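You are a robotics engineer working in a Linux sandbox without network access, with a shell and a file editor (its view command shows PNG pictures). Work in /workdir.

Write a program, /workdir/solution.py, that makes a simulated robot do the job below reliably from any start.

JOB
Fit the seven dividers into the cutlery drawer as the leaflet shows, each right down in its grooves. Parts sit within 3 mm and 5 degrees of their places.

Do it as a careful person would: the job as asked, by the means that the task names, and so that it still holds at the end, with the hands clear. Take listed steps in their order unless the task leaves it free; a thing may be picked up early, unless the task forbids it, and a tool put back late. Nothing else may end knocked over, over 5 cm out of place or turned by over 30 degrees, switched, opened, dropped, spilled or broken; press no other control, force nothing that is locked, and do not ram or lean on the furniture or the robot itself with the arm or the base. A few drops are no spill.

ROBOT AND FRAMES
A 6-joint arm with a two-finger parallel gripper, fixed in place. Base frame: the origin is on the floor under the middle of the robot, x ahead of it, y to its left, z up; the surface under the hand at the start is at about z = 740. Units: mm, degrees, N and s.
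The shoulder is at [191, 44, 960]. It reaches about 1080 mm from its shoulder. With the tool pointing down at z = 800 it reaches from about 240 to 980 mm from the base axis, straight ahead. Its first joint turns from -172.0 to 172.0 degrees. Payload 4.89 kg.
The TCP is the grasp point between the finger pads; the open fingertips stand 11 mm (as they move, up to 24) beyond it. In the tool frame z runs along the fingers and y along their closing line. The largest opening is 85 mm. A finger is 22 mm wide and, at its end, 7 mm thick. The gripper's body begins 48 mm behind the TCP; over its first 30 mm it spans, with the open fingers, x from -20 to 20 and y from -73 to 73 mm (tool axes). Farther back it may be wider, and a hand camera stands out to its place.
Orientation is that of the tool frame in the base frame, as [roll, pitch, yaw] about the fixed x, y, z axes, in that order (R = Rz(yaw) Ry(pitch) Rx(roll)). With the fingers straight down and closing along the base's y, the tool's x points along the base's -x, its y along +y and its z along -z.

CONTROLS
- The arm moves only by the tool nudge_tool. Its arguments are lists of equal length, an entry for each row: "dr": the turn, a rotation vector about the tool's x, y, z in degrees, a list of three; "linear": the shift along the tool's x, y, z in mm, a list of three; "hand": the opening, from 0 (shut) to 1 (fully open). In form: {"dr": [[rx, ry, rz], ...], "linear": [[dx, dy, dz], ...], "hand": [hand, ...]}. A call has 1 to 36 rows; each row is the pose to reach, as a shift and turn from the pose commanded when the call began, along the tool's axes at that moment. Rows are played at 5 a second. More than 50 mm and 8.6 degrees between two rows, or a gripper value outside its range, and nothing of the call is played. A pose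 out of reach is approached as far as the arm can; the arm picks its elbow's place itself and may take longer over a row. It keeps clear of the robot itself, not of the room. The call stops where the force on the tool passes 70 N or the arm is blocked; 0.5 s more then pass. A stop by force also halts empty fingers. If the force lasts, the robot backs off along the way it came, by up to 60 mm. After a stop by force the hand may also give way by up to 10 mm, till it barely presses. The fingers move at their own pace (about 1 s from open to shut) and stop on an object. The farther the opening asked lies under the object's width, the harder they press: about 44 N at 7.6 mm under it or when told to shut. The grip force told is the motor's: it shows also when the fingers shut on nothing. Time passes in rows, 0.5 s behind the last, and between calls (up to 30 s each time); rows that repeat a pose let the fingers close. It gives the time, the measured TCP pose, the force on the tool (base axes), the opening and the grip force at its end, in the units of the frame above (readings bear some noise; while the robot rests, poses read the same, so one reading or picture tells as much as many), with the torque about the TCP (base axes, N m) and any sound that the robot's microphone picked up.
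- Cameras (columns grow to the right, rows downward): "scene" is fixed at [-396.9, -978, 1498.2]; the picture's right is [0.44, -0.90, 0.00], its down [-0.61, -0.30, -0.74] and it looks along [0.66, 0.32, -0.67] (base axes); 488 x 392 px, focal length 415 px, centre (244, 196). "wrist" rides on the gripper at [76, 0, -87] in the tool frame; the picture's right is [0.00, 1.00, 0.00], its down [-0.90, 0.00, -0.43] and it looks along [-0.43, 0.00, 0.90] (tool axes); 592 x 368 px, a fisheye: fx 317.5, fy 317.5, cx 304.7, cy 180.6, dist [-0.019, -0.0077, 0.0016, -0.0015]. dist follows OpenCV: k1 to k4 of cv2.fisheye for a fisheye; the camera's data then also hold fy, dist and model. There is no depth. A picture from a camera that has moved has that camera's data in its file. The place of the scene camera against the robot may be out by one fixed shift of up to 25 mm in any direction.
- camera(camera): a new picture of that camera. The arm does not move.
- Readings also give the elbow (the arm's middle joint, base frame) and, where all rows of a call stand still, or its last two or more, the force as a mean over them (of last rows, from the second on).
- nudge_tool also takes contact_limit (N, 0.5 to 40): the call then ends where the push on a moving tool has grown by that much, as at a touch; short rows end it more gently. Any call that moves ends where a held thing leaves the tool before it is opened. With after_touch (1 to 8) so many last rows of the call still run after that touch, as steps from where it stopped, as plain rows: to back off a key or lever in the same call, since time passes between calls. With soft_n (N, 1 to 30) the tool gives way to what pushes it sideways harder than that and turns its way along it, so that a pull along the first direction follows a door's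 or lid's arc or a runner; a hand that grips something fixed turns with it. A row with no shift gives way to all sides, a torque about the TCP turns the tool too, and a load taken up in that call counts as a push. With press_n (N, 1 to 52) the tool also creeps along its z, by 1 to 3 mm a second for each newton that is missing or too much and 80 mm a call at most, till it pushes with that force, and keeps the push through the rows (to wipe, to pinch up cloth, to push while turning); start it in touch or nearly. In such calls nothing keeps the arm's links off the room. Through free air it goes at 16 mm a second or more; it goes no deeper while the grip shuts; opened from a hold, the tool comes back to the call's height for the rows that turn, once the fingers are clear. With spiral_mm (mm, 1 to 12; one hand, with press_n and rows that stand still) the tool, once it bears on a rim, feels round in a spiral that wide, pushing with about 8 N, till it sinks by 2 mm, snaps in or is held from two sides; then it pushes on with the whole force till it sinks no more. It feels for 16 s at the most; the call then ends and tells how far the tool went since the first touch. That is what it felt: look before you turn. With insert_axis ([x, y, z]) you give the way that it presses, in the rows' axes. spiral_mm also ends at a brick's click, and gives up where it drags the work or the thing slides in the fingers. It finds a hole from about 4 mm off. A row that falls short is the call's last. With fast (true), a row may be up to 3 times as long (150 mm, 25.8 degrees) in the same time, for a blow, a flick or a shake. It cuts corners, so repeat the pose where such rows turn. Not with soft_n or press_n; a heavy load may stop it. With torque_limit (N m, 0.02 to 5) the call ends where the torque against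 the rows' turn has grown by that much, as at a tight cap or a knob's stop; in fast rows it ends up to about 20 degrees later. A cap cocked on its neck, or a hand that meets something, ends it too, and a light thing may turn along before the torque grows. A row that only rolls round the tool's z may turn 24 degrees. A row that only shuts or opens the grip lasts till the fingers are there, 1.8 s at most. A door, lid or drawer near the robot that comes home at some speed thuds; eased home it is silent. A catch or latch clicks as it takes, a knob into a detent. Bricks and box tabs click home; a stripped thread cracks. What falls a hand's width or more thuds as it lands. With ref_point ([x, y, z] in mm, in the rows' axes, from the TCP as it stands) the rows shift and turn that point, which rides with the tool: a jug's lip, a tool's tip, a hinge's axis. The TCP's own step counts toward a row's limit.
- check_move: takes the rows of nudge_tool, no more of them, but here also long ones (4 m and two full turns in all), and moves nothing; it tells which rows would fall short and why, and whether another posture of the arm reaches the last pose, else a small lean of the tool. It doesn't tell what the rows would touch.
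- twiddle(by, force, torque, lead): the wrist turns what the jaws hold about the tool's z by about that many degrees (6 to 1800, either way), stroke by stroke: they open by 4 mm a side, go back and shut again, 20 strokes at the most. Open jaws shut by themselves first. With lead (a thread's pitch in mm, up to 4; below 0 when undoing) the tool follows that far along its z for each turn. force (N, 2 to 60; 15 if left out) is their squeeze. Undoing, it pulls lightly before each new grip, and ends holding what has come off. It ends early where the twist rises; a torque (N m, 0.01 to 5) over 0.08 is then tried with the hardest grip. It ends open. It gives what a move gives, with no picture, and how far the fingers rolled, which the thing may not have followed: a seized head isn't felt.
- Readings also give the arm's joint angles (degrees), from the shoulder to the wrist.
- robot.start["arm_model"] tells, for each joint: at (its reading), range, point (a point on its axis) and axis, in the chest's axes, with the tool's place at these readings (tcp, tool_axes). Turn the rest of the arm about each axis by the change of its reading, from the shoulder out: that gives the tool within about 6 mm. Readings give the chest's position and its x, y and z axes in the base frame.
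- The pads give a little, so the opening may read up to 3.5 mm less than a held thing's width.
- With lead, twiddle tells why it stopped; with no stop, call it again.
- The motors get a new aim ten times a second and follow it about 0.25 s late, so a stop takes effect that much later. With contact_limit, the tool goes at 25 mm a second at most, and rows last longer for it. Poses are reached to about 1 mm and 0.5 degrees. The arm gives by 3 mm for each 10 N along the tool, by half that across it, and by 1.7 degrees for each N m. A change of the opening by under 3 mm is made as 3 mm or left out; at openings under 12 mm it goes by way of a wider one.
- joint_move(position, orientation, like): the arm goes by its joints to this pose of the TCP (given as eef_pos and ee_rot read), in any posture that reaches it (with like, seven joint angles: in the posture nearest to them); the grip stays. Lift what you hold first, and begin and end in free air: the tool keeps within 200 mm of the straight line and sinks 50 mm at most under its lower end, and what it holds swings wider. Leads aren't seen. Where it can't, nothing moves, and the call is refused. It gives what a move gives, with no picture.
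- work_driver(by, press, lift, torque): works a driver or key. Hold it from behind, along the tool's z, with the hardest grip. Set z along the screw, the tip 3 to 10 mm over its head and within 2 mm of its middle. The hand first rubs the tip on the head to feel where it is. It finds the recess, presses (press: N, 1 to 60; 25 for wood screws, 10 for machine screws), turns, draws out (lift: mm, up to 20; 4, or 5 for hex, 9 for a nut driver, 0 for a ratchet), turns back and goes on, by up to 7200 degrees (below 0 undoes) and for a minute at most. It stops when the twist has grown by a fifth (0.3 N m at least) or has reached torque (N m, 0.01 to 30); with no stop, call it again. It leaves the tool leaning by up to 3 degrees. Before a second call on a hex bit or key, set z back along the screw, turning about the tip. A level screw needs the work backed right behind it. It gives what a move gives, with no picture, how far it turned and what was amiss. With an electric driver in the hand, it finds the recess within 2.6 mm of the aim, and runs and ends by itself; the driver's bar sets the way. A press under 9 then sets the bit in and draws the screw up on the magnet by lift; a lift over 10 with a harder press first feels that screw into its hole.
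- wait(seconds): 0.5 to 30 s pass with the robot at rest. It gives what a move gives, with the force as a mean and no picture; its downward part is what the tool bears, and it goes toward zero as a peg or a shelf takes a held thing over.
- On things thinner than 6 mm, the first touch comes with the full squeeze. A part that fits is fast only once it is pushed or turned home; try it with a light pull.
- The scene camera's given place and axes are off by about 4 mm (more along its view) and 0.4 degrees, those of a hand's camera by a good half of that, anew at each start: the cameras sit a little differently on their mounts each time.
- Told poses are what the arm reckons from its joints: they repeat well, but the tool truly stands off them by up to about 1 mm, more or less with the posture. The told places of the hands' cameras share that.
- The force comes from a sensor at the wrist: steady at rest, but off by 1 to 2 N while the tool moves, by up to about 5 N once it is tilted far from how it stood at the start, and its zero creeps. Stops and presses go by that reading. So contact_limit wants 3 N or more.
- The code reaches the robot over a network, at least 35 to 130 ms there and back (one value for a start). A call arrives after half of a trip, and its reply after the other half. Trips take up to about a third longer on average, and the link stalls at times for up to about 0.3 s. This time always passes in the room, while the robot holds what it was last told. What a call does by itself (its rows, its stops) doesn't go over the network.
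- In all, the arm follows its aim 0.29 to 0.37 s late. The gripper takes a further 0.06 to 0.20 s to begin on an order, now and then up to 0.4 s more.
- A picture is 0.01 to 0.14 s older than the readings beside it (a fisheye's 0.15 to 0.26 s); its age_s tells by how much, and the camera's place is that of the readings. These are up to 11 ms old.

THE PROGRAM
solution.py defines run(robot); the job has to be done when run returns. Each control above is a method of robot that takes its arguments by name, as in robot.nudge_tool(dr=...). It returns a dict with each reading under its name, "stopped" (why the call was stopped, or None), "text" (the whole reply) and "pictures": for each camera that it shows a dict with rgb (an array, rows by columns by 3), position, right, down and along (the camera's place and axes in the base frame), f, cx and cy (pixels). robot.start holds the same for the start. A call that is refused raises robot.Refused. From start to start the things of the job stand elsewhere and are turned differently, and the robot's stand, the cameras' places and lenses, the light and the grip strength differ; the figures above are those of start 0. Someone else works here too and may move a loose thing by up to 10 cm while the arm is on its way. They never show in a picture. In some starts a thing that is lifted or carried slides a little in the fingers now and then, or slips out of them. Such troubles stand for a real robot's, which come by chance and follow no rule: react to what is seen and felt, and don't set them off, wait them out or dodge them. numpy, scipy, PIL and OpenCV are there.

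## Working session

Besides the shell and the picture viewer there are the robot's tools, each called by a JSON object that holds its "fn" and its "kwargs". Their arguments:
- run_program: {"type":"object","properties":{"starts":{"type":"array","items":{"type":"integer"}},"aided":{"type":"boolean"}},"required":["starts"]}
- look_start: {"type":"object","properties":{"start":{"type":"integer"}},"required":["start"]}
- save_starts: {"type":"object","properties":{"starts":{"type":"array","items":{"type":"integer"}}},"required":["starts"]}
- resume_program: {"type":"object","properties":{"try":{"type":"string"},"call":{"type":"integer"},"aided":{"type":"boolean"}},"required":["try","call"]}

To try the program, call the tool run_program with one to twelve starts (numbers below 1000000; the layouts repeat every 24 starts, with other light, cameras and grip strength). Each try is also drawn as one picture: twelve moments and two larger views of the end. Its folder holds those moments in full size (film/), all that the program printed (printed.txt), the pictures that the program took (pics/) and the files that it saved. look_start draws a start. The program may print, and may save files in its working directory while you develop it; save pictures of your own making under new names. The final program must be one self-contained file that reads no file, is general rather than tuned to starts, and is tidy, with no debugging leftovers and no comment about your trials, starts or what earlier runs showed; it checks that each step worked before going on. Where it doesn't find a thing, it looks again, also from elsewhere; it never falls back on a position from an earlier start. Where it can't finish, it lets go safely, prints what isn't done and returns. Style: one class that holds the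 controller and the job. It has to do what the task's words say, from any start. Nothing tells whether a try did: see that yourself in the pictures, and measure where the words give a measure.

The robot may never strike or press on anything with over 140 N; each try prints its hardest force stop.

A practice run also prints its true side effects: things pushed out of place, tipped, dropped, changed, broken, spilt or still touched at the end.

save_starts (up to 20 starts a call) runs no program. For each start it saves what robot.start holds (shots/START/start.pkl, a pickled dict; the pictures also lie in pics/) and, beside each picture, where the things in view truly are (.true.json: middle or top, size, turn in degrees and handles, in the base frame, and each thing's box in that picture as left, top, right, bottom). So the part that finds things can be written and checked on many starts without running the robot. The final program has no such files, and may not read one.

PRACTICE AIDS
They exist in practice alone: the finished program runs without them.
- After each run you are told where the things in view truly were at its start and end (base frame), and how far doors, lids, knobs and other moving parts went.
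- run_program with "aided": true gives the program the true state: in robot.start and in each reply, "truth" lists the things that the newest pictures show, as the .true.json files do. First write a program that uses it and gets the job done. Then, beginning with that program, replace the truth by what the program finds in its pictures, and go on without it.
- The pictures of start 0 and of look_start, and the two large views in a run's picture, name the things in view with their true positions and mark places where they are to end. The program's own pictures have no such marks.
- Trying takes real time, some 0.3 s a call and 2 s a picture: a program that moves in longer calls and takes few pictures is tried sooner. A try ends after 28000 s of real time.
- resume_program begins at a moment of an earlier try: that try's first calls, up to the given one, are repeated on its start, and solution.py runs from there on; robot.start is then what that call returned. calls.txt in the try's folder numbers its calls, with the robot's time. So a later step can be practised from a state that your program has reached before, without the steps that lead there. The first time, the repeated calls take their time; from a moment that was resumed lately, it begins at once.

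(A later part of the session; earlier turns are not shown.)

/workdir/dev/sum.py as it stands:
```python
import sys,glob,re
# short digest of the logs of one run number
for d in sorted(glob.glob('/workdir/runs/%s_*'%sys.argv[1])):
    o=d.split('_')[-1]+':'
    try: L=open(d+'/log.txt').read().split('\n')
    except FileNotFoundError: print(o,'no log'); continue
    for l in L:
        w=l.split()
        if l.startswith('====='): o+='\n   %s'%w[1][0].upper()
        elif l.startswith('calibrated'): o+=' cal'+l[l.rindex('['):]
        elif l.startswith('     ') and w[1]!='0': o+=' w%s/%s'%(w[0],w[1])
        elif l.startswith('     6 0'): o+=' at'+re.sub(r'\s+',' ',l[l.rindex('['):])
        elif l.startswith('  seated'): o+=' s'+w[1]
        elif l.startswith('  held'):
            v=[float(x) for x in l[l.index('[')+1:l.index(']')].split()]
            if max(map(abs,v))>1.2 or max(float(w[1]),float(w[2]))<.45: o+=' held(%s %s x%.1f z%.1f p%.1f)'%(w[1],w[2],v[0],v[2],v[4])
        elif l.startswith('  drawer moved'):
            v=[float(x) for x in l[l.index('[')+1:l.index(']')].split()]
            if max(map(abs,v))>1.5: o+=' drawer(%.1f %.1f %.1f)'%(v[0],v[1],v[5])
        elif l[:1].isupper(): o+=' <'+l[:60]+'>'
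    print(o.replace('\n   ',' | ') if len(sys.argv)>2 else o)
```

{"fn": "run_program", "kwargs": {"starts": [24,25,26,27], "aided": true}}

```text
start 24: the program ran to its end; ended at 534 s after 298 calls; force stops 0; side effects: none; picture: runs/016_start24/film.png
truly, at the start (base frame, mm): cutlery drawer middle [372.0, -602.0, 787.0], turned -131.0 degrees; long divider middle [167.0, -813.0, 769.0], turned -46.0 degrees; long divider middle [133.0, -846.0, 769.0], turned -46.0 degrees; cross divider middle [58.0, -966.0, 769.0], turned -168.0 degrees; short divider middle [551.0, -284.0, 769.0], turned -115.0 degrees; short divider middle [650.0, -331.0, 769.0], turned -115.0 degrees; short divider middle [528.0, -333.0, 769.0], turned -115.0 degrees; short divider middle [628.0, -380.0, 769.0], turned -115.0 degrees; divider rack middle [589.0, -332.0, 749.0], turned -115.0 degrees
truly, at the end (base frame, mm): cutlery drawer middle [372.0, -602.0, 787.0], turned -131.0 degrees; long divider middle [383.0, -645.0, 775.0], turned -131.0 degrees; long divider middle [328.0, -597.0, 775.0], turned -131.0 degrees; cross divider middle [309.0, -673.0, 775.0], turned -131.0 degrees; short divider middle [496.0, -572.0, 775.0], turned -131.0 degrees; short divider middle [401.0, -569.0, 775.0], turned -131.0 degrees; short divider middle [417.0, -662.0, 775.0], turned -131.0 degrees; short divider middle [386.0, -475.0, 775.0], turned -131.0 degrees; leaflet middle [567.0, -831.0, 873.0], turned -125.0 degrees; divider rack middle [150.0, -829.0, 749.0], turned -136.0 degrees

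start 25: the program ran to its end; ended at 461 s after 258 calls; force stops 0; side effects: none; picture: runs/016_start25/film.png
truly, at the start (base frame, mm): cutlery drawer middle [254.0, -661.0, 787.0], turned -131.0 degrees; long divider middle [72.0, -890.0, 769.0], turned -45.0 degrees; long divider middle [38.0, -924.0, 769.0], turned -45.0 degrees; cross divider middle [-58.0, -984.0, 769.0], turned -167.0 degrees; short divider middle [542.0, -385.0, 769.0], turned -153.0 degrees; short divider middle [593.0, -483.0, 769.0], turned -153.0 degrees; short divider middle [494.0, -410.0, 769.0], turned -153.0 degrees; short divider middle [545.0, -508.0, 769.0], turned -153.0 degrees; divider rack middle [55.0, -907.0, 749.0], turned -135.0 degrees; divider rack middle [-58.0, -984.0, 749.0], turned -167.0 degrees
truly, at the end (base frame, mm): cutlery drawer middle [254.0, -661.0, 787.0], turned -131.0 degrees; long divider middle [264.0, -706.0, 775.0], turned -131.0 degrees; long divider middle [209.0, -657.0, 775.0], turned -131.0 degrees; cross divider middle [190.0, -733.0, 775.0], turned -131.0 degrees; short divider middle [298.0, -722.0, 775.0], turned -131.0 degrees; short divider middle [267.0, -535.0, 775.0], turned -132.0 degrees; short divider middle [377.0, -632.0, 775.0], turned -131.0 degrees; short divider middle [283.0, -629.0, 775.0], turned -132.0 degrees; leaflet middle [470.0, -909.0, 873.0], turned -144.0 degrees; divider rack middle [55.0, -907.0, 749.0], turned -135.0 degrees

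start 26: the program ran to its end; ended at 484 s after 265 calls; force stops 0; side effects: none; picture: runs/016_start26/film.png
truly, at the start (base frame, mm): cutlery drawer middle [344.0, -536.0, 787.0], turned -143.0 degrees; long divider middle [142.0, -743.0, 769.0], turned -43.0 degrees; long divider middle [109.0, -779.0, 769.0], turned -43.0 degrees; cross divider middle [-27.0, -785.0, 769.0], turned -130.0 degrees; short divider middle [537.0, -191.0, 769.0], turned -140.0 degrees; short divider middle [608.0, -275.0, 769.0], turned -140.0 degrees; short divider middle [496.0, -226.0, 769.0], turned -140.0 degrees; short divider middle [567.0, -310.0, 769.0], turned -140.0 degrees; divider rack middle [552.0, -250.0, 749.0], turned -140.0 degrees; divider rack middle [125.0, -761.0, 749.0], turned -133.0 degrees
truly, at the end (base frame, mm): cutlery drawer middle [344.0, -536.0, 787.0], turned -143.0 degrees; long divider middle [345.0, -581.0, 775.0], turned -143.0 degrees; long divider middle [301.0, -522.0, 775.0], turned -143.0 degrees; cross divider middle [267.0, -593.0, 775.0], turned -143.0 degrees; short divider middle [375.0, -604.0, 775.0], turned -143.0 degrees; short divider middle [384.0, -415.0, 775.0], turned -143.0 degrees; short divider middle [471.0, -532.0, 775.0], turned -143.0 degrees; short divider middle [379.0, -510.0, 775.0], turned -144.0 degrees; divider rack middle [125.0, -761.0, 749.0], turned -133.0 degrees; leaflet middle [600.0, -830.0, 873.0], turned -124.0 degrees

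start 27: the program ran to its end; ended at 468 s after 254 calls; force stops 0; side effects: none; picture: runs/016_start27/film.png
truly, at the start (base frame, mm): cutlery drawer middle [405.0, -665.0, 787.0], turned -125.0 degrees; long divider middle [209.0, -890.0, 769.0], turned -43.0 degrees; long divider middle [176.0, -925.0, 769.0], turned -43.0 degrees; cross divider middle [-7.0, -905.0, 769.0], turned -138.0 degrees; short divider middle [630.0, -289.0, 769.0], turned -171.0 degrees; short divider middle [648.0, -397.0, 769.0], turned -171.0 degrees; short divider middle [577.0, -297.0, 769.0], turned -171.0 degrees; short divider middle [595.0, -406.0, 769.0], turned -171.0 degrees
truly, at the end (base frame, mm): cutlery drawer middle [405.0, -665.0, 787.0], turned -125.0 degrees; long divider middle [420.0, -707.0, 775.0], turned -125.0 degrees; long divider middle [360.0, -665.0, 775.0], turned -125.0 degrees; cross divider middle [350.0, -744.0, 775.0], turned -125.0 degrees; short divider middle [456.0, -720.0, 775.0], turned -125.0 degrees; short divider middle [404.0, -538.0, 775.0], turned -125.0 degrees; short divider middle [524.0, -621.0, 775.0], turned -125.0 degrees; short divider middle [430.0, -629.0, 775.0], turned -125.0 degrees; leaflet middle [675.0, -898.0, 873.0], turned -138.0 degrees; divider rack middle [192.0, -907.0, 749.0], turned -133.0 degrees
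```

```bash
cd /workdir; python3 dev/sum.py 016
```

```text
start24: cal[0.85 0.86 0.87 0.89 0.87 0.92]
   L held(0.49 0.77 x0.7 z-7.1 p-1.0) w43/1.0 at[ 0.1 -0.8 5.9] s0.7
   L held(0.5 0.79 x-0.1 z-6.2 p-0.8) w45/1.0 at[ 0.1 -0.6 6.4] s0.4
   C held(0.4 0.8 x-12.8 z-3.0 p-0.5) at[0. 0.6 6.1] s-2.4
   S held(0.42 0.63 x-0.6 z-12.0 p3.5) held(0.55 0.73 x-0.2 z-10.0 p-3.0) w43/1.0 at[ 0.6 -0.2 6.2] s-0.1
   S held(0.64 0.74 x0.5 z-2.0 p0.2) w47/1.0 at[ 0.5 -0.5 5.9] s3.0 <INSERT FAILED> held(0.66 0.76 x-0.8 z-2.7 p-1.0) w45/1.0 at[ 0.4 -0.4 6. ] s0.4
   S at[0.5 0. 6.4] s0.8
   S w45/1.0 at[ 0. -0.1 6.3] s3.6 <INSERT FAILED> held(0.54 0.74 x-1.1 z-3.2 p-0.9) at[0.1 0.6 6.4] s0.9
start25: cal[0.91 0.95 0.92 0.91 0.95 0.94]
   L w47/1.0 w43/1.0 at[-0.8 0.6 5.6] s1.1
   L held(0.67 0.61 x-0.0 z-0.4 p2.6) w47/1.0 w47/1.8 w45/1.0 w43/1.0 at[-0.8 0.8 6.7] s1.2
   C at[-0.2 -0.3 5.4] s0.2
   S w45/1.0 at[-0.4 -1. 6. ] s1.2
   S at[-0.4 -0.5 5.5] s0.2
   S w43/1.0 at[-0.6 -0.1 5.8] s0.5
   S w43/1.0 at[-0.8 -0.2 5.8] s0.1
start26: cal[0.91 0.93 0.95 0.94 0.93 0.94]
   L w43/1.0 at[-1.4 0.3 6.1] s0.2
   L w45/1.0 w43/1.0 w41/1.0 at[-2.5 0.1 6. ] s0.5
   C w45/1.0 at[-1. -0.1 6.3] s0.0
   S w47/1.0 w47/1.8 w47/2.6 w45/1.0 at[-0.5 -2.1 5.7] s1.1
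   S w45/1.0 at[-0.5 -0.7 5.6] s0.9
   S w45/1.0 at[-0.2 0.2 5.6] s0.7
   S w45/1.0 at[-0.7 0.2 6.4] s0.8
start27: cal[0.91 0.93 0.88 0.89 0.93 0.95]
   L held(0.81 0.85 x1.2 z0.0 p-0.5) w47/1.0 at[ 0.5 -0.2 5.8] s0.8
   L w47/1.0 at[0.6 0. 6.3] s0.5
   C held(0.66 0.72 x3.3 z-0.1 p-0.2) at[ 0.6 -0.1 6.2] s0.6
   S at[ 0.1 -0.2 5.9] s0.8
   S held(0.78 0.58 x-1.4 z0.2 p0.3) at[ 0.1 -0.2 6.4] s0.3
   S at[-0.4 0.3 5.9] s0.5
   S at[0.2 0.4 6. ] s0.8
```

```bash
cd /workdir
grep -v "^     \|measure\|candidate" runs/016_start24/log.txt | sed 's/  */ /g' | cut -c1-120 | sed -n '2,80p'; echo; grep -v "measure\|candidate" runs/016_start26/log.txt | sed 's/  */ /g' | sed -n '/long 0 -36/,/seated/p' | cut -c1-120 | head -24
```

```text
===== long 0 36.67 51.3
 pick long [ 0. 1.7 -0.5 -0. -0. 0.4] grip 10.0 [828. -82. 789. 180. 0. 134.]
 held 0.79 0.43 [-0.23 -0.18 0.26 -0. 0.42 -0.03] 9.9
 held 0.49 0.77 [ 0.73 0.17 -7.07 0. -0.99 -0.01] 9.9
 held 0.69 0.68 [-0.58 0.03 0.76 -0. 0.43 0.09] 9.9
 drawer moved [ 0.1 0.01 0.08 -0. -0. -0.02]
 held 0.67 0.67 [-0.02 0.03 0.12 -0. 0.04 0.04] 9.9
 drawer moved [-0.05 0.23 -0.08 -0. 0. 0.12]
 seated 0.7 [-1.3 0.7 7.8]
===== long 0 -36.67 116.0
 pick long [ 0.7 2. -0.4 -0. -0. 0.3] grip 10.0 [857. -85. 789. 180. 0. 134.]
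 held 0.77 0.75 [-0.12 0.29 0.2 0. 0.13 0.02] 9.9
 held 0.75 0.75 [ 0.15 -0.04 -0.09 0. 0.01 0.12] 9.9
 held 0.5 0.79 [-0.11 -0.15 -6.22 -0. -0.8 -0. ] 9.9
 drawer moved [-0.23 -0.12 0.05 0. -0. -0.02]
 held 0.81 0.81 [-0.03 -0.02 -0.15 -0. 0.19 0. ] 9.9
 drawer moved [-0.09 -0.08 -0.11 0. 0. 0.02]
 seated 0.4 [-1. 1.7 8.4]
===== cross 70.0 0 175.5
 pick cross [-0.6 -1.8 -0.2 0. 0. -0.2] grip 70.0 [887. -91. 789. 180. 0. 102.]
 held 0.4 0.8 [-12.81 0.32 -2.95 0. -0.49 0.08] 6.1
 held 0.82 0.58 [-0.36 -0.47 0.13 0. -0.69 0.05] 6.1
 held 0.8 0.8 [ 0.11 -0.12 0.05 -0. -0.04 -0.06] 6.1
 drawer moved [ 0.01 -0.12 0. -0. -0. -0.09]
 held 0.84 0.84 [ 0. 0.03 0.04 0. -0.04 -0.01] 6.1
 drawer moved [-0.07 -0.26 0.09 -0. 0. 0.05]
 seated -2.4 [0.4 1.3 7.5]
===== short -130 73.6 233.6
 pick short [-0.1 -0.3 -0. -0. 0. 0.1] grip 0.0 [568. -30. 789. 180. 0. 155.]
 held 0.63 0.63 [-0.09 0.05 0.13 -0. 0.02 -0. ] 6.1
 held 0.42 0.63 [-6.300e-01 -1.500e-01 -1.203e+01 -0.000e+00 3.490e+00 -1.000e-02] 6.1
 held 0.6 0.65 [-0.08 0.06 0.2 0. 0.09 0.02] 6.1
 drawer moved [ 0.24 0.52 -0.15 0. -0. -0. ]
 held 0.55 0.73 [-0.19 0.03 -9.96 -0. -3.02 0.01] 6.1
 drawer moved [-0.08 0.33 -0.1 -0. 0. -0.08]
 seated -0.1 [0.3 0.6 6.8]
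===== short -10 73.6 292.9
 pick short [-0.6 -1.8 -0.1 0. -0. 0.7] grip 0.0 [575. -35. 789. 180. -0. 155.]
 held 0.83 0.73 [-0. 0.24 0.11 0. 0.23 0.03] 6.1
 held 0.72 0.71 [ 0.15 -0.18 0.19 -0. -0.14 -0.05] 6.1
 held 0.64 0.74 [ 0.52 -0.09 -1.99 -0. 0.22 -0.02] 6.1
 drawer moved [ 0.18 -0.73 0.08 0. 0. 0.06]
 held 0.59 0.56 [ 0.23 0.24 0.14 0. -0.43 0.01] 6.1
 drawer moved [-0.02 -0.01 0.17 -0. 0. 0.02]
 seated 3.0 [-0.3 1.2 8.8]
INSERT FAILED
 held 0.69 0.64 [-0.23 -0.25 -0.02 -0. 0.27 -0.02] 6.1
 drawer moved [ 0.02 0.23 -0.26 0. -0. -0.04]
 held 0.66 0.76 [-0.83 0.29 -2.72 0. -0.96 0. ] 6.1
 drawer moved [-0.03 -0.11 0.19 -0. 0. 0.02]
 seated 0.4 [0.2 0.5 6.4]
===== short -70 0 387.9
 pick short [-2.1 -1.6 -0. -0. -0. -0.4] grip 0.0 [678. -29. 789. 180. 0. 154.]
 held 0.74 0.71 [-0.21 0.09 0.07 -0. 0.06 0.01] 6.1
 held 0.79 0.67 [-0.14 -0.1 0.25 -0. -0.8 0.02] 6.1
 held 0.68 0.68 [-0.11 -0.05 -0.05 -0. 0.17 -0.01] 6.1
 drawer moved [-0.08 0.28 -0.06 0. -0. -0.01]
 held 0.66 0.66 [ 0.04 0.03 0.01 -0. -0.13 0.01] 6.1
 drawer moved [-0.15 -0.16 0.12 -0. -0. 0.05]
 seated 0.8 [ 0.8 -1.3 6.7]
===== short -130 -73.6 440.9
 pick short [-0.8 -2.5 -0. -0. -0. 2.5] grip 0.0 [684. -34. 789. 180. -0. 155.]
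 held 0.48 0.48 [ 0.07 -0.06 0.06 0. 0.05 0.02] 6.1
 held 0.74 0.81 [ 0.08 0. 0.11 0. -0.09 0.02] 6.1
 held 0.75 0.71 [ 0.96 -0.04 -0.25 0. 0.14 0.02] 6.1
 drawer moved [-0.07 0.29 -0.17 0. 0. -0.11]
 held 0.65 0.54 [ 0.16 -0.23 0.45 -0. 0.15 0.02] 6.1
 drawer moved [-0.02 -0.14 0.09 -0. -0. 0.05]
 seated 3.6 [-1.1 1.9 7.8]
INSERT FAILED
 held 0.77 0.71 [-0.04 0.21 0.06 0. 0.12 0.02] 6.1
 drawer moved [ 0.29 0.07 -0.03 0. 0. -0.03]
 held 0.54 0.74 [-1.12 -0.19 -3.16 -0. -0.86 0.04] 6.1
 drawer moved [-0.39 0.08 -0.06 0. -0. 0.05]
 seated 0.9 [ 1. -1. 6.8]

===== long 0 -36.67 119.4
 pick long [ 0.9 -1.2 0.1 0. -0. 0.2] grip 10.0 [788. -86. 789. 180. 0. 137.]
 held 0.79 0.79 [-0.11 -0.01 -0.21 -0. -0.17 -0.04] 10.0
 held 0.73 0.74 [-0.29 0.14 0.55 0. 0.51 -0.09] 10.0
 held 0.71 0.71 [-0.31 0.12 0.43 -0. 0.12 0.12] 10.0
 drawer moved [-0.05 -0.42 -0. 0. -0. -0.02]
 held 0.68 0.66 [-0.03 0.02 0.05 0. 0.03 0.02] 10.0
 drawer moved [ 0.01 -0.05 -0.2 -0. 0. 0.06]
 50 0 F [-0. -0.3 0. ] T [-0.04 -0.08 0.01] at [ 0.1 0.2 50.1]
 47 0 F [-0.1 -0.1 0.2] T [-0.08 -0.08 0.02] at [ 0.2 0.2 46.4]
 45 0 F [-0.9 0.1 1.8] T [-0.07 -0.35 0.03] at [ 0. 0.2 45.1]
 45 1.0 F [ 0.6 1. -0.1] T [-0.07 -0.29 -0.08] at [-0.1 0.3 45. ]
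 43 0 F [-0.8 -0.5 4. ] T [-0.1 -0.36 -0.09] at [-0. 0.6 44.4]
 43 1.0 F [-2.8 1. 1.2] T [ 0.04 -0.23 0.07] at [-1.2 0.6 43.4]
 41 0 F [-1.5 -0.3 2. ] T [ 0.01 -0.34 0.03] at [-1.4 0.4 41.5]
 41 1.0 F [-1.6 -1.8 -0.4] T [-0.04 -0.01 -0.03] at [-2.3 0.8 40.6]
 38 0 F [-0.1 0.4 0.1] T [ 0.01 -0.15 -0.01] at [-2.4 -0.1 38.2]
 32 0 F [ 0.1 -0.4 0.2] T [ 0.04 -0.08 -0. ] at [-2.6 0. 31.8]
 25 0 F [0.1 1. 0.2] T [ 0.02 -0.12 0.01] at [-2.6 -0.2 25.1]
 22 0 F [-0.1 0.4 0.3] T [-0.09 -0.11 -0. ] at [-2.6 0.2 21.9]
 19 0 F [ 0.2 -0.4 -0.1] T [ 0.01 -0.08 -0. ] at [-2.6 0.2 18.6]
 13 0 F [-0.6 -0.7 0.2] T [ 0.03 -0.19 0.02] at [-2.6 0.3 13.3]
 6 0 F [ 0.2 -0.3 0.3] T [-0.03 -0.05 -0. ] at [-2.5 0.1 6. ]
 seated 0.5 [-1.1 1.7 8.5]
```

```bash
cd /workdir && cat src/build.sh && cat src/a_head.py
```

```text
cd /workdir && cat src/a_head.py src/b_motion.py src/c_vision.py src/d_job.py > solution.py && python3 -c "import solution"
"""Fits the seven dividers into the cutlery drawer, in the order and at the places that the leaflet shows.

Things are found by colour in pictures of the hand camera and then measured by fitting the edges of box models.
Above the drawer one picture gives both the grooves and the held divider; the last millimetre is felt by force.
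Poses are 4 x 4 matrices in the base frame; units are mm, degrees and N.
"""
from itertools import product
from types import SimpleNamespace

import cv2
import numpy as np
from numpy.linalg import inv, norm
from scipy.spatial.transform import Rotation

# The drawer's frame lies on the table under the middle of its inside, with x away from the handle.
# A divider's frame lies in the middle of its lower edge, with x along it.
TABLE, FLOOR, RIM, RACK, HEIGHT = 740.0, 12.0, 60.0, 6.0, 46.0
LANE, SHORT_SLOTS, CROSS_SLOT = 36.67, (-130.0, -70.0, -10.0), 70.0

# The leaflet's steps: kind, x, y and turn in the drawer's frame.
LEAFLET = [("long", 0, LANE, 0), ("long", 0, -LANE, 0), ("cross", CROSS_SLOT, 0, 90),
           ("short", -130, 73.6, 90), ("short", -10, 73.6, 90), ("short", -70, 0, 90), ("short", -130, -73.6, 90)]

# The ways round that look different, and where along each divider the fingers have room, the best first.
WAYS = {"drawer": (0, 180), "long": (0, 180), "cross": (0,), "short": (0,)}
GRIP_POINTS = {"long": (10, 10, 25, -30, 40, -45, 95, -95), "cross": (70, -70, 80, -80), "short": (0,)}

ARM_BASE = np.array([60.0, 0.0, 960.0])
OPEN, AJAR, SHUT = 1.0, 0.38, 0.0
GRIP_HEIGHT, CARRY_HEIGHT, SURVEY_HEIGHT = HEIGHT - 3, 925.0, 1090.0

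# How far a fit may expect each of a pose's six axes to be off.
STANDING = (5, 5, 0.2, 0.02, 0.02, 3)
IN_HAND = (3, 1, 1, 0.02, 2, 0.2)
IN_DRAWER = (2, 1, 3, 0.5, 2, 0.5)
MOUNT = (3, 3, 3, 0.4, 0.4, 0.4)


def frame(x=0.0, y=0.0, z=0.0, roll=0.0, pitch=0.0, yaw=0.0):
    pose = np.eye(4)
    pose[:3, :3] = Rotation.from_euler("xyz", [roll, pitch, yaw], degrees=True).as_matrix()
    pose[:3, 3] = x, y, z
    return pose


def twist(step, pivot=(0, 0, 0)):
    """The pose for a shift and a rotation vector about a point."""
    pose = np.eye(4)
    pose[:3, :3] = Rotation.from_rotvec(step[3:], degrees=True).as_matrix()
    pose[:3, 3] = step[:3] + pivot - pose[:3, :3] @ pivot
    return pose


def untwist(pose):
    return np.r_[pose[:3, 3], Rotation.from_matrix(pose[:3, :3]).as_rotvec(degrees=True)]


def apply(pose, points):
    return np.asarray(points) @ pose[:3, :3].T + pose[:3, 3]


def heading(vector):
    return np.degrees(np.arctan2(vector[1], vector[0]))


def wrap(angle):
    return (angle + 180) % 360 - 180


def polar(pose):
    """A tool pose as distance and bearing from the arm's first axis, height, roll, pitch and yaw."""
    offset = pose[:3, 3] - ARM_BASE
    roll, pitch, yaw = Rotation.from_matrix(pose[:3, :3]).as_euler("xyz", degrees=True)
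    return np.array([norm(offset[:2]), heading(offset), pose[2, 3], roll % 360, pitch, yaw])


def unpolar(radius, bearing, z, roll, pitch, yaw):
    x, y = ARM_BASE[:2] + radius * np.array([np.cos(np.radians(bearing)), np.sin(np.radians(bearing))])
    return frame(x, y, z, roll, pitch, yaw)


def posture(pose):
    """For a tool pose: the arm's stretch, how far its elbow keeps from the mast beside it, and its last joint."""
    wrist = pose[:3, 3] - 242 * pose[:3, 2] - ARM_BASE
    first = heading(wrist) - np.degrees(np.arcsin(min(1, 133.6 / norm(wrist[:2]))))
    out, side, _ = frame(yaw=first)[:3, :3].T
    link = np.cross(pose[:3, 2], side)
    link /= norm(link)
    ahead, up = (wrist - 100 * link) @ out, (wrist - 100 * link)[2]
    stretch = np.hypot(ahead, up)
    bend = np.arccos(np.clip((425 ** 2 + stretch ** 2 - 392 ** 2) / (2 * 425 * stretch), -1, 1))
    lean = 90 - np.degrees(np.arctan2(up, ahead) + bend)
    return stretch, first + 107 + 0.6 * max(0, lean - 30), heading([-link @ pose[:3, 0], link @ pose[:3, 1]])


def reachable(pose):
    stretch, room, last = posture(pose)
    return 250 < stretch < 808 and room > 0 and abs(last) < 168


def within_reach(pose):
    """The pose itself, or a near one that the arm reaches."""
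    for _ in range(80):
        if reachable(pose):
            break
        stretch, room, last = posture(pose)
        pose = unpolar(*polar(pose) + [10 * (int(stretch <= 250) - int(stretch >= 808)), int(room <= 0), 0, 0, 0,
                                       3 * np.sign(last) * (abs(last) >= 168)])
    return pose


def raised(pose, rise):
    return frame(z=rise) @ pose


def at_height(pose, z):
    return raised(pose, z - pose[2, 3])


def between(half, slots, width):
    """The stretches of -half..half that the slots leave standing."""
    cuts = [-half] + [slot + side * width / 2 for slot in slots for side in (-1, 1)] + [half]
    return list(zip(cuts[::2], cuts[1::2]))


def solid(boxes, length, thickness):
    """A union of boxes, each given by its three ranges, with points sampled along its outer edges."""
    boxes = np.sort(np.array(boxes, float), axis=2)
    points, runs, outward = [], [], []
    for box, axis, sides in product(boxes, range(3), product((0, 1), repeat=2)):
        across = [k for k in range(3) if k != axis]
        count = max(3, int(np.ptp(box[axis]) / 4))
        edge, out = np.zeros((count, 3)), np.zeros((2, 3))
        edge[:, axis] = np.linspace(*box[axis], count + 2)[1:-1]
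        edge[:, across] = box[across, sides]
        out[[0, 1], across] = 2 * np.array(sides) - 1
        beside = edge[:, None, None] + 0.1 * (np.array([[1, 1], [1, -1], [-1, 1]]) @ out)[:, None]
        edge = edge[~((beside > boxes[..., 0]) & (beside < boxes[..., 1])).all(3).any((1, 2))]
        points += list(edge)
        runs += [np.eye(3)[axis]] * len(edge)
        outward += [out.sum(0)] * len(edge)
    points, outward = np.array(points), np.array(outward)
    # Edges are rounded, so they show a little inside the box.
    return SimpleNamespace(boxes=boxes, points=points - 0.2 * outward, skin=points + 0.1 * outward,
                           runs=np.array(runs), length=length, thickness=thickness)


def drawer_shape():
    boxes = [((-202, 202), (-117, 117), (0, FLOOR)), ((-220, -202), (-128, 128), (0, 95))]
    for side in (-1, 1):
        boxes += [((-202, 202), (108.5 * side, 117 * side), (FLOOR, RIM)),
                  ((193.5 * side, 202 * side), (-108.5, 108.5), (FLOOR, RIM))]
        boxes += [(x, (105 * side, 108.5 * side), (FLOOR, RIM))
                  for x in between(193.5, SHORT_SLOTS + (CROSS_SLOT,), 7.2)]
        boxes += [((190 * side, 193.5 * side), y, (FLOOR, RIM)) for y in between(105, (-LANE, LANE), 11.2)]
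    return solid(boxes, 404, 234)


def long_shape():
    web = [((x - 3.6, x + 3.6), (-2, 2), (0, HEIGHT)) for x in SHORT_SLOTS]
    under_notch = [((CROSS_SLOT - 3.6, CROSS_SLOT + 3.6), (-5, 5), (0, HEIGHT / 2))]
    full = [(x, (-5, 5), (0, HEIGHT)) for x in between(192.5, SHORT_SLOTS + (CROSS_SLOT,), 7.2)]
    return solid(web + under_notch + full, 385, 10)


def cross_shape():
    legs = [(x, (-3, 3), (0, HEIGHT / 2)) for x in between(107, (-LANE, LANE), 11.2)]
    return solid(legs + [((-107, 107), (-3, 3), (HEIGHT / 2, HEIGHT))], 214, 6)


SHAPES = {"drawer": drawer_shape(), "long": long_shape(), "cross": cross_shape(),
          "short": solid([((-34.4, 34.4), (-3, 3), (0, HEIGHT))], 68.8, 6)}


def gripper_boxes(width):
    """Boxes round the fingers and their links, in the tool's frame."""
    half, tip = width / 2, 25.5 - 12 * (width / 85) ** 2
    boxes = []
    for side in (-1, 1):
        boxes += [((-13, 13), (side * (half - 0.5), side * (half + 10)), (tip - 42, tip)),
                  ((-17, 17), (side * (half + 1), side * (half + 19)), (tip - 60, tip - 20)),
                  ((-22, 22), (side * (half * 0.6 + 1), side * 76), (-60, tip - 46))]
    return np.sort(np.array(boxes, float), axis=2)


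def hidden(points, eye, boxes):
    """Which of the points have one of the boxes between them and the eye."""
    way = (eye - points)[:, None, :, None]
    cuts = (boxes - points[:, None, :, None]) / np.where(abs(way) < 1e-9, 1e-9, way)
    enter, leave = cuts.min(3).max(2), cuts.max(3).min(2)
    return ((leave > enter) & (leave > 0) & (enter < 1)).any(1)


def camera_pose(picture):
    pose = frame(*picture["position"])
    pose[:3, :3] = Rotation.from_matrix(np.c_[picture["right"], picture["down"], picture["along"]]).as_matrix()
    return pose


def project(lens, points):
    """Pixels of points given in the fisheye camera's frame."""
    radius = np.hypot(points[..., 0], points[..., 1]) + 1e-9
    angle = np.arctan2(radius, points[..., 2])
    bent = angle * np.polyval(list(lens["dist"])[::-1] + [1], np.minimum(angle, 1.3) ** 2)
    return points[..., :2] * (bent / radius)[..., None] * [lens["f"], lens["fy"]] + [lens["cx"], lens["cy"]]


def sample(image, pixels):
    return cv2.remap(image, pixels.astype(np.float32), None, cv2.INTER_LINEAR)


def edge_strength(image, pixels, normals, reach):
    """The change of colour along a line across each edge point, at every half pixel."""
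    offsets = np.arange(-np.ceil(reach) - 1.25, np.ceil(reach) + 1.3, 0.5)
    line = pixels[:, None] + offsets[:, None] * normals[:, None]
    along = (normals[:, ::-1] * [1, -1])[:, None]
    colours = sum(cv2.remap(image, (line + k * along).astype(np.float32), None, cv2.INTER_CUBIC,
                            borderMode=cv2.BORDER_REPLICATE) for k in (-1, 0, 1)) / 3
    return norm(colours[:, 3:] - colours[:, :-3], axis=2)


def nearest_edges(strength, reach):
    """Offset and strength of the clearest edge near the middle of each line."""
    offsets = (np.arange(strength.shape[1]) - (strength.shape[1] - 1) / 2) / 2
    before, here, after = strength[:, :-2], strength[:, 1:-1], strength[:, 2:]
    peaks = here * ((here > before) & (here >= after))
    pick = np.arange(len(peaks)), np.argmax(peaks * np.exp(-(offsets[1:-1] / reach) ** 2), axis=1)
    fraction = 0.5 * (before - after)[pick] / np.minimum((before - 2 * here + after)[pick], -1e-6)
    return offsets[1:-1][pick[1]] + 0.5 * np.clip(fraction, -1, 1), peaks[pick]


def best_bars(plan, cell, length, width, gap, count):
    """Column, row, turn and score of the rectangles that a plan fills best while it is empty round them."""
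    size = len(plan)
    middle = (size - 1) / 2
    best, turns = np.full(plan.shape, -1.0, np.float32), np.zeros(plan.shape)

    def mean(image, span, shift):
        blurred = cv2.blur(image, tuple(max(1, 2 * round(s / cell / 2 - 0.5) + 1) for s in span))
        return np.roll(blurred, (round(shift[0] / cell), round(shift[1] / cell)), (1, 0))

    for turn in np.arange(0, 180, 2.0):
        rotation = cv2.getRotationMatrix2D((middle, middle), turn, 1)
        turned = cv2.warpAffine(plan, rotation, (size, size))
        thirds = [mean(turned, (length / 3, width), (k * length / 3, 0)) for k in (-1, 0, 1)]
        sides = [mean(turned, (length, 6), (0, k * (width / 2 + gap))) for k in (-1, 1)]
        ends = [mean(turned, (gap, width), (k * (length / 2 + gap * 0.7), 0)) for k in (-1, 1)]
        score = (np.min(thirds, 0) + np.mean(thirds, 0)) / 2 - 0.25 * sum(sides) - 0.35 * sum(ends)
        score = cv2.warpAffine(score, rotation, (size, size), flags=cv2.INTER_LINEAR | cv2.WARP_INVERSE_MAP)
        turns[score > best] = turn
        best = np.maximum(best, score)
    found = []
    for _ in range(count):
        row, column = np.unravel_index(np.argmax(best), best.shape)
        found.append((column, row, turns[row, column], best[row, column]))
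        span = (1.2 * length / cell, (width + 50) / cell)
        corners = cv2.boxPoints(((float(column), float(row)), span, turns[row, column]))
        cv2.fillPoly(best, [corners.round().astype(np.int32)], -1)
    return found
```

```bash
cd /workdir && cat src/b_motion.py src/c_vision.py
```

```text
class DrawerFitter:
    """Holds the controller and the job."""

    def __init__(self, robot):
        self.robot = robot
        self.reading = robot.start
        self.aim = self.tool()
        self.hand = OPEN
        self.told_mount = inv(self.aim) @ camera_pose(robot.start["pictures"]["wrist"])
        self.mount_error = np.eye(4)
        self.cast = None
        self.drawer = None
        self.loose = []
        self.seated = []
        self.held = None
        self.surveys = 0

    # Moving

    def tool(self):
        return frame(*self.reading["eef_pos"], *self.reading["ee_rot"])

    def force(self):
        return np.array(self.reading.get("mean force", self.reading["ft_force"]))

    def play(self, poses, **options):
        """Runs the tool through the poses. Returns whether it came to the last one."""
        for first in range(0, len(poses), 20):
            rows = np.round([untwist(inv(self.aim) @ pose) for pose in poses[first:first + 20]], 1)
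            self.reading = self.robot.nudge_tool(dr=rows[:, 3:].tolist(), linear=rows[:, :3].tolist(),
                                                 hand=[self.hand] * len(rows), **options)
            self.aim = self.aim @ twist(rows[-1])
            if self.reading["stopped"] or "out of reach" in self.reading["text"]:
                LOG("STOP", self.reading["stopped"], self.reading["text"][-420:].replace("\n", " | "))  # DEV
                self.aim = self.tool()
                return False
        return True

    def move(self, *goals, step=45, rest=3, **options):
        """Goes to each goal in turn, round the arm's base and the way round that the last joint allows."""
        poses, start = [], self.aim
        for goal in goals:
            change = polar(goal) - polar(start)
            turn = change[1] - posture(goal)[2] + posture(start)[2]
            change[5] = turn + wrap(change[5] - turn)
            way = np.hypot(norm(change[[0, 2]]), np.radians(change[1]) * max(polar(goal)[0], polar(start)[0]))
            count = int(max(way / step, norm(change[3:]) / 7.5)) + 1
            poses += [unpolar(*polar(start) + change * (k + 1) / count) for k in range(count)]
            start = goal
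        if len(poses) % 20 + rest > 20:
            return self.play(poses, **options) and self.play([start] * rest)
        return self.play(poses + [start] * rest, **options)

    def travel(self, goal):
        """Rises, goes across above everything low, and comes down on the goal."""
        height = max(goal[2, 3], self.aim[2, 3], CARRY_HEIGHT)
        stops = [within_reach(at_height(pose, height)) for pose in (self.aim, goal)]
        return self.move(*stops, goal)

    def grip(self, opening):
        self.hand = opening
        self.play([self.aim] * 5)

    # Seeing

    def look(self):
        return self.view_from(self.robot.camera(camera="wrist")["pictures"]["wrist"], self.reading["width"])

    def view_from(self, picture, width):
        told = camera_pose(picture)
        image = picture["rgb"].astype(np.float32)
        logs = np.log(cv2.GaussianBlur(image, (0, 0), 0.7) + 3)
        return SimpleNamespace(lens=picture, told=told, tool=told @ inv(self.told_mount), fingers=gripper_boxes(width),
                               image=image * (200 / np.percentile(image, 90)), tint=logs[..., :2] - logs[..., 1:])

    def look_at(self, point, distance, spin, pitch):
        """A view of a point, with the camera turned by spin from the robot's side of the hand."""
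        turned = frame(roll=180, yaw=heading(point - ARM_BASE) + 180 + spin) @ frame(pitch=pitch)
        ahead = apply(turned @ self.told_mount, [0, -0.2 * distance, distance])
        self.travel(within_reach(frame(*point - ahead) @ turned))
        return self.look()

    def plan(self, views, middle, half, cell, heights, kind):
        """A map from above of where the views agree on the colour of that kind at all these heights."""
        steps = np.arange(-half, half + cell, cell, dtype=float)
        ground = np.dstack(np.broadcast_arrays(middle[0] + steps, middle[1] + steps[:, None], TABLE))
        total = weights = 0
        for view in views:
            camera = view.told @ self.mount_error
            red, yellow = np.moveaxis(view.tint - self.cast, 2, 0)
            colour = np.clip((yellow - 0.1) / 0.1 if kind == "drawer" else (red - 0.2) / 0.12, 0, 1).astype(np.float32)
            clear = np.ones_like(colour)
            for box in view.fingers:
                outline = project(view.lens, apply(inv(camera) @ view.tool, list(product(*box))))
                cv2.fillConvexPoly(clear, cv2.convexHull(outline.astype(np.int32)), 0)
            pixels = [project(view.lens, apply(inv(camera), ground + [0, 0, z])) for z in heights]
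            sight = camera[:3, 3] - ground
            weight = np.min([sample(clear, p) for p in pixels], 0) * (sight[..., 2] / norm(sight, axis=2)) ** 6
            total = total + weight * np.mean([sample(colour, p) for p in pixels], 0)
            weights = weights + weight
        return (total / (weights + 1e-3)).astype(np.float32), ground

    def sightings(self, view, shape, pose, others, reach, pivot):
        """For a shape's visible edge points: the change of colour across each, and how each moves with the pose."""
        camera = view.told @ self.mount_error
        relative = inv(camera) @ pose
        points = apply(relative, shape.points)
        pixels = project(view.lens, points)
        run = project(view.lens, points + 0.1 * shape.runs @ relative[:3, :3].T) - pixels
        rows, columns = view.image.shape[:2]
        seen = (pixels > 4).all(1) & (pixels < [columns - 5, rows - 5]).all(1)
        seen &= norm(run, axis=1) * norm(points, axis=1) > 0.025 * view.lens["f"]
        for boxes, where in [(shape.boxes, pose), (view.fingers, view.tool)] + [(s.boxes, p) for s, p in others]:
            seen[seen] = ~hidden(apply(inv(where) @ pose, shape.skin[seen]), apply(inv(where), camera[:3, 3]), boxes)
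        if not seen.any():
            return None
        points, pixels, run = points[seen], pixels[seen], run[seen]
        normals = run[:, ::-1] * [-1, 1] / norm(run, axis=1)[:, None]
        slope = np.stack([((project(view.lens, points + 0.01 * axis) - pixels) * normals).sum(1) / 0.01
                          for axis in np.eye(3)], 1)
        own = slope @ relative[:3, :3]
        moves = np.c_[own, np.radians(np.cross(shape.points[seen] - pivot, own)),
                      -slope, -np.radians(np.cross(points, slope))]
        return edge_strength(view.image, pixels, normals, reach), moves, shape.runs[seen, 0] > 0

    def gather(self, views, *arguments):
        parts = [part for part in (self.sightings(view, *arguments) for view in views) if part]
        return [np.concatenate(column) for column in zip(*parts)]

    def search(self, views, shape, pose, others, ranges, pivot=(0, 0, 0)):
        """The pose that most edges vote for, on a grid of the given steps along this one's six axes."""
        seen = self.gather(views, shape, pose, others, 45, pivot)
        if not seen:
            return pose
        strength, moves, _ = (column[::len(column) // 2500 + 1] for column in seen)
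        votes = strength ** 2 / (strength ** 2 + 15 ** 2)
        votes = np.pad(cv2.blur(votes, (3, 1)) - cv2.blur(votes, (25, 1)), ((0, 0), (1, 1)))
        grid = np.array(list(product(*map(np.atleast_1d, ranges))), float)
        count = votes.shape[1]
        scores = [np.take_along_axis(votes, np.clip(moves[:, :6] @ part.T * 2 + count / 2, 0, count - 1).astype(int), 1)
                  .sum(0) for part in np.array_split(grid, len(grid) // 500 + 1)]
        return pose @ twist(grid[np.argmax(np.concatenate(scores))], pivot)

    def fit(self, views, shape, pose, others, spread, pivot=(0, 0, 0), mount=(1e-6,) * 6, reaches=(3, 2, 1.5, 1.5)):
        """Draws a shape's edges onto the pictures'. Returns the pose and the share of its edges that were found."""
        spread = np.r_[spread, mount]
        moved, share = np.zeros(12), 0.0
        for reach in reaches:
            seen = self.gather(views, shape, pose, others, reach + 1, pivot)
            if not seen:
                return pose, 0.0
            strength, moves, lengthwise = seen
            offset, strength = nearest_edges(strength, reach)
            step = np.zeros(12)
            for _ in range(5):
                miss = offset - moves @ step
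                weight = np.clip((strength - 4) / 30, 0, 1) / (1 + (3 * miss / reach) ** 2) ** 2
                step = np.linalg.solve(moves.T @ (moves * weight[:, None]) + np.diag(spread ** -2.0),
                                       moves.T @ (weight * offset) - moved / spread ** 2)
            moved += step
            pose = pose @ twist(step[:6], pivot)
            self.mount_error = self.mount_error @ twist(step[6:])
            found = (abs(miss) < 0.9) & (strength > 8)
            share = np.mean([found[group].sum() / (group.sum() + 2) for group in (lengthwise, ~lengthwise)])
        return pose, share

    def measure(self, views, kind, pose, others, shift, swing, ways=(0,)):
        """Fits a thing that stands on the table within shift and swing of a pose, trying each of the ways round."""
        shape = SHAPES[kind]
        pose = frame(*pose[:2, 3], TABLE + (0 if kind == "drawer" else RACK), yaw=heading(pose[:, 0]))
        steps = np.linspace(-1, 1, 21) * shift
        ranges = 1.4 * steps, steps, 0, 0, 0, np.linspace(-1, 1, 13) * swing
        starts = [self.search(views, shape, pose @ frame(yaw=way), others, ranges) for way in ways]
        fits = [self.fit(views, shape, start, others, STANDING) for start in starts]
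        LOG("  measure", kind, np.round([f[1] for f in fits], 2))  # DEV
        return max(fits, key=lambda fit: fit[1])

    def candidates(self, views, kind, middle, half, count, taken):
        """Up to count things of a kind within a square, apart from those already taken."""
        shape, is_drawer = SHAPES[kind], kind == "drawer"
        cell = 5 if is_drawer else 3
        plan, ground = self.plan(views, middle, half, cell, (RIM,) if is_drawer else (24, 36, 48), kind)
        for other, pose in taken:
            inside = abs(apply(inv(pose), ground)[..., :2]) < [other.length / 2 + 35, other.thickness / 2 + 20]
            plan[inside.all(2)] = 0
        found = []
        for column, row, turn, score in best_bars(plan, cell, shape.length, shape.thickness, 16, count):
            if score > (0.45 if is_drawer else 0.3):
                guess = frame(*ground[row, column], yaw=turn)
                pose, share = self.measure(views, kind, guess, taken, 10, 1 + 600 / shape.length, WAYS[kind])
                LOG("  candidate", kind, round(score, 2), np.round(pose[:2, 3]), round(heading(pose[:, 0])))  # DEV
                if share > 0.3:
                    found.append(pose)
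        return found
```

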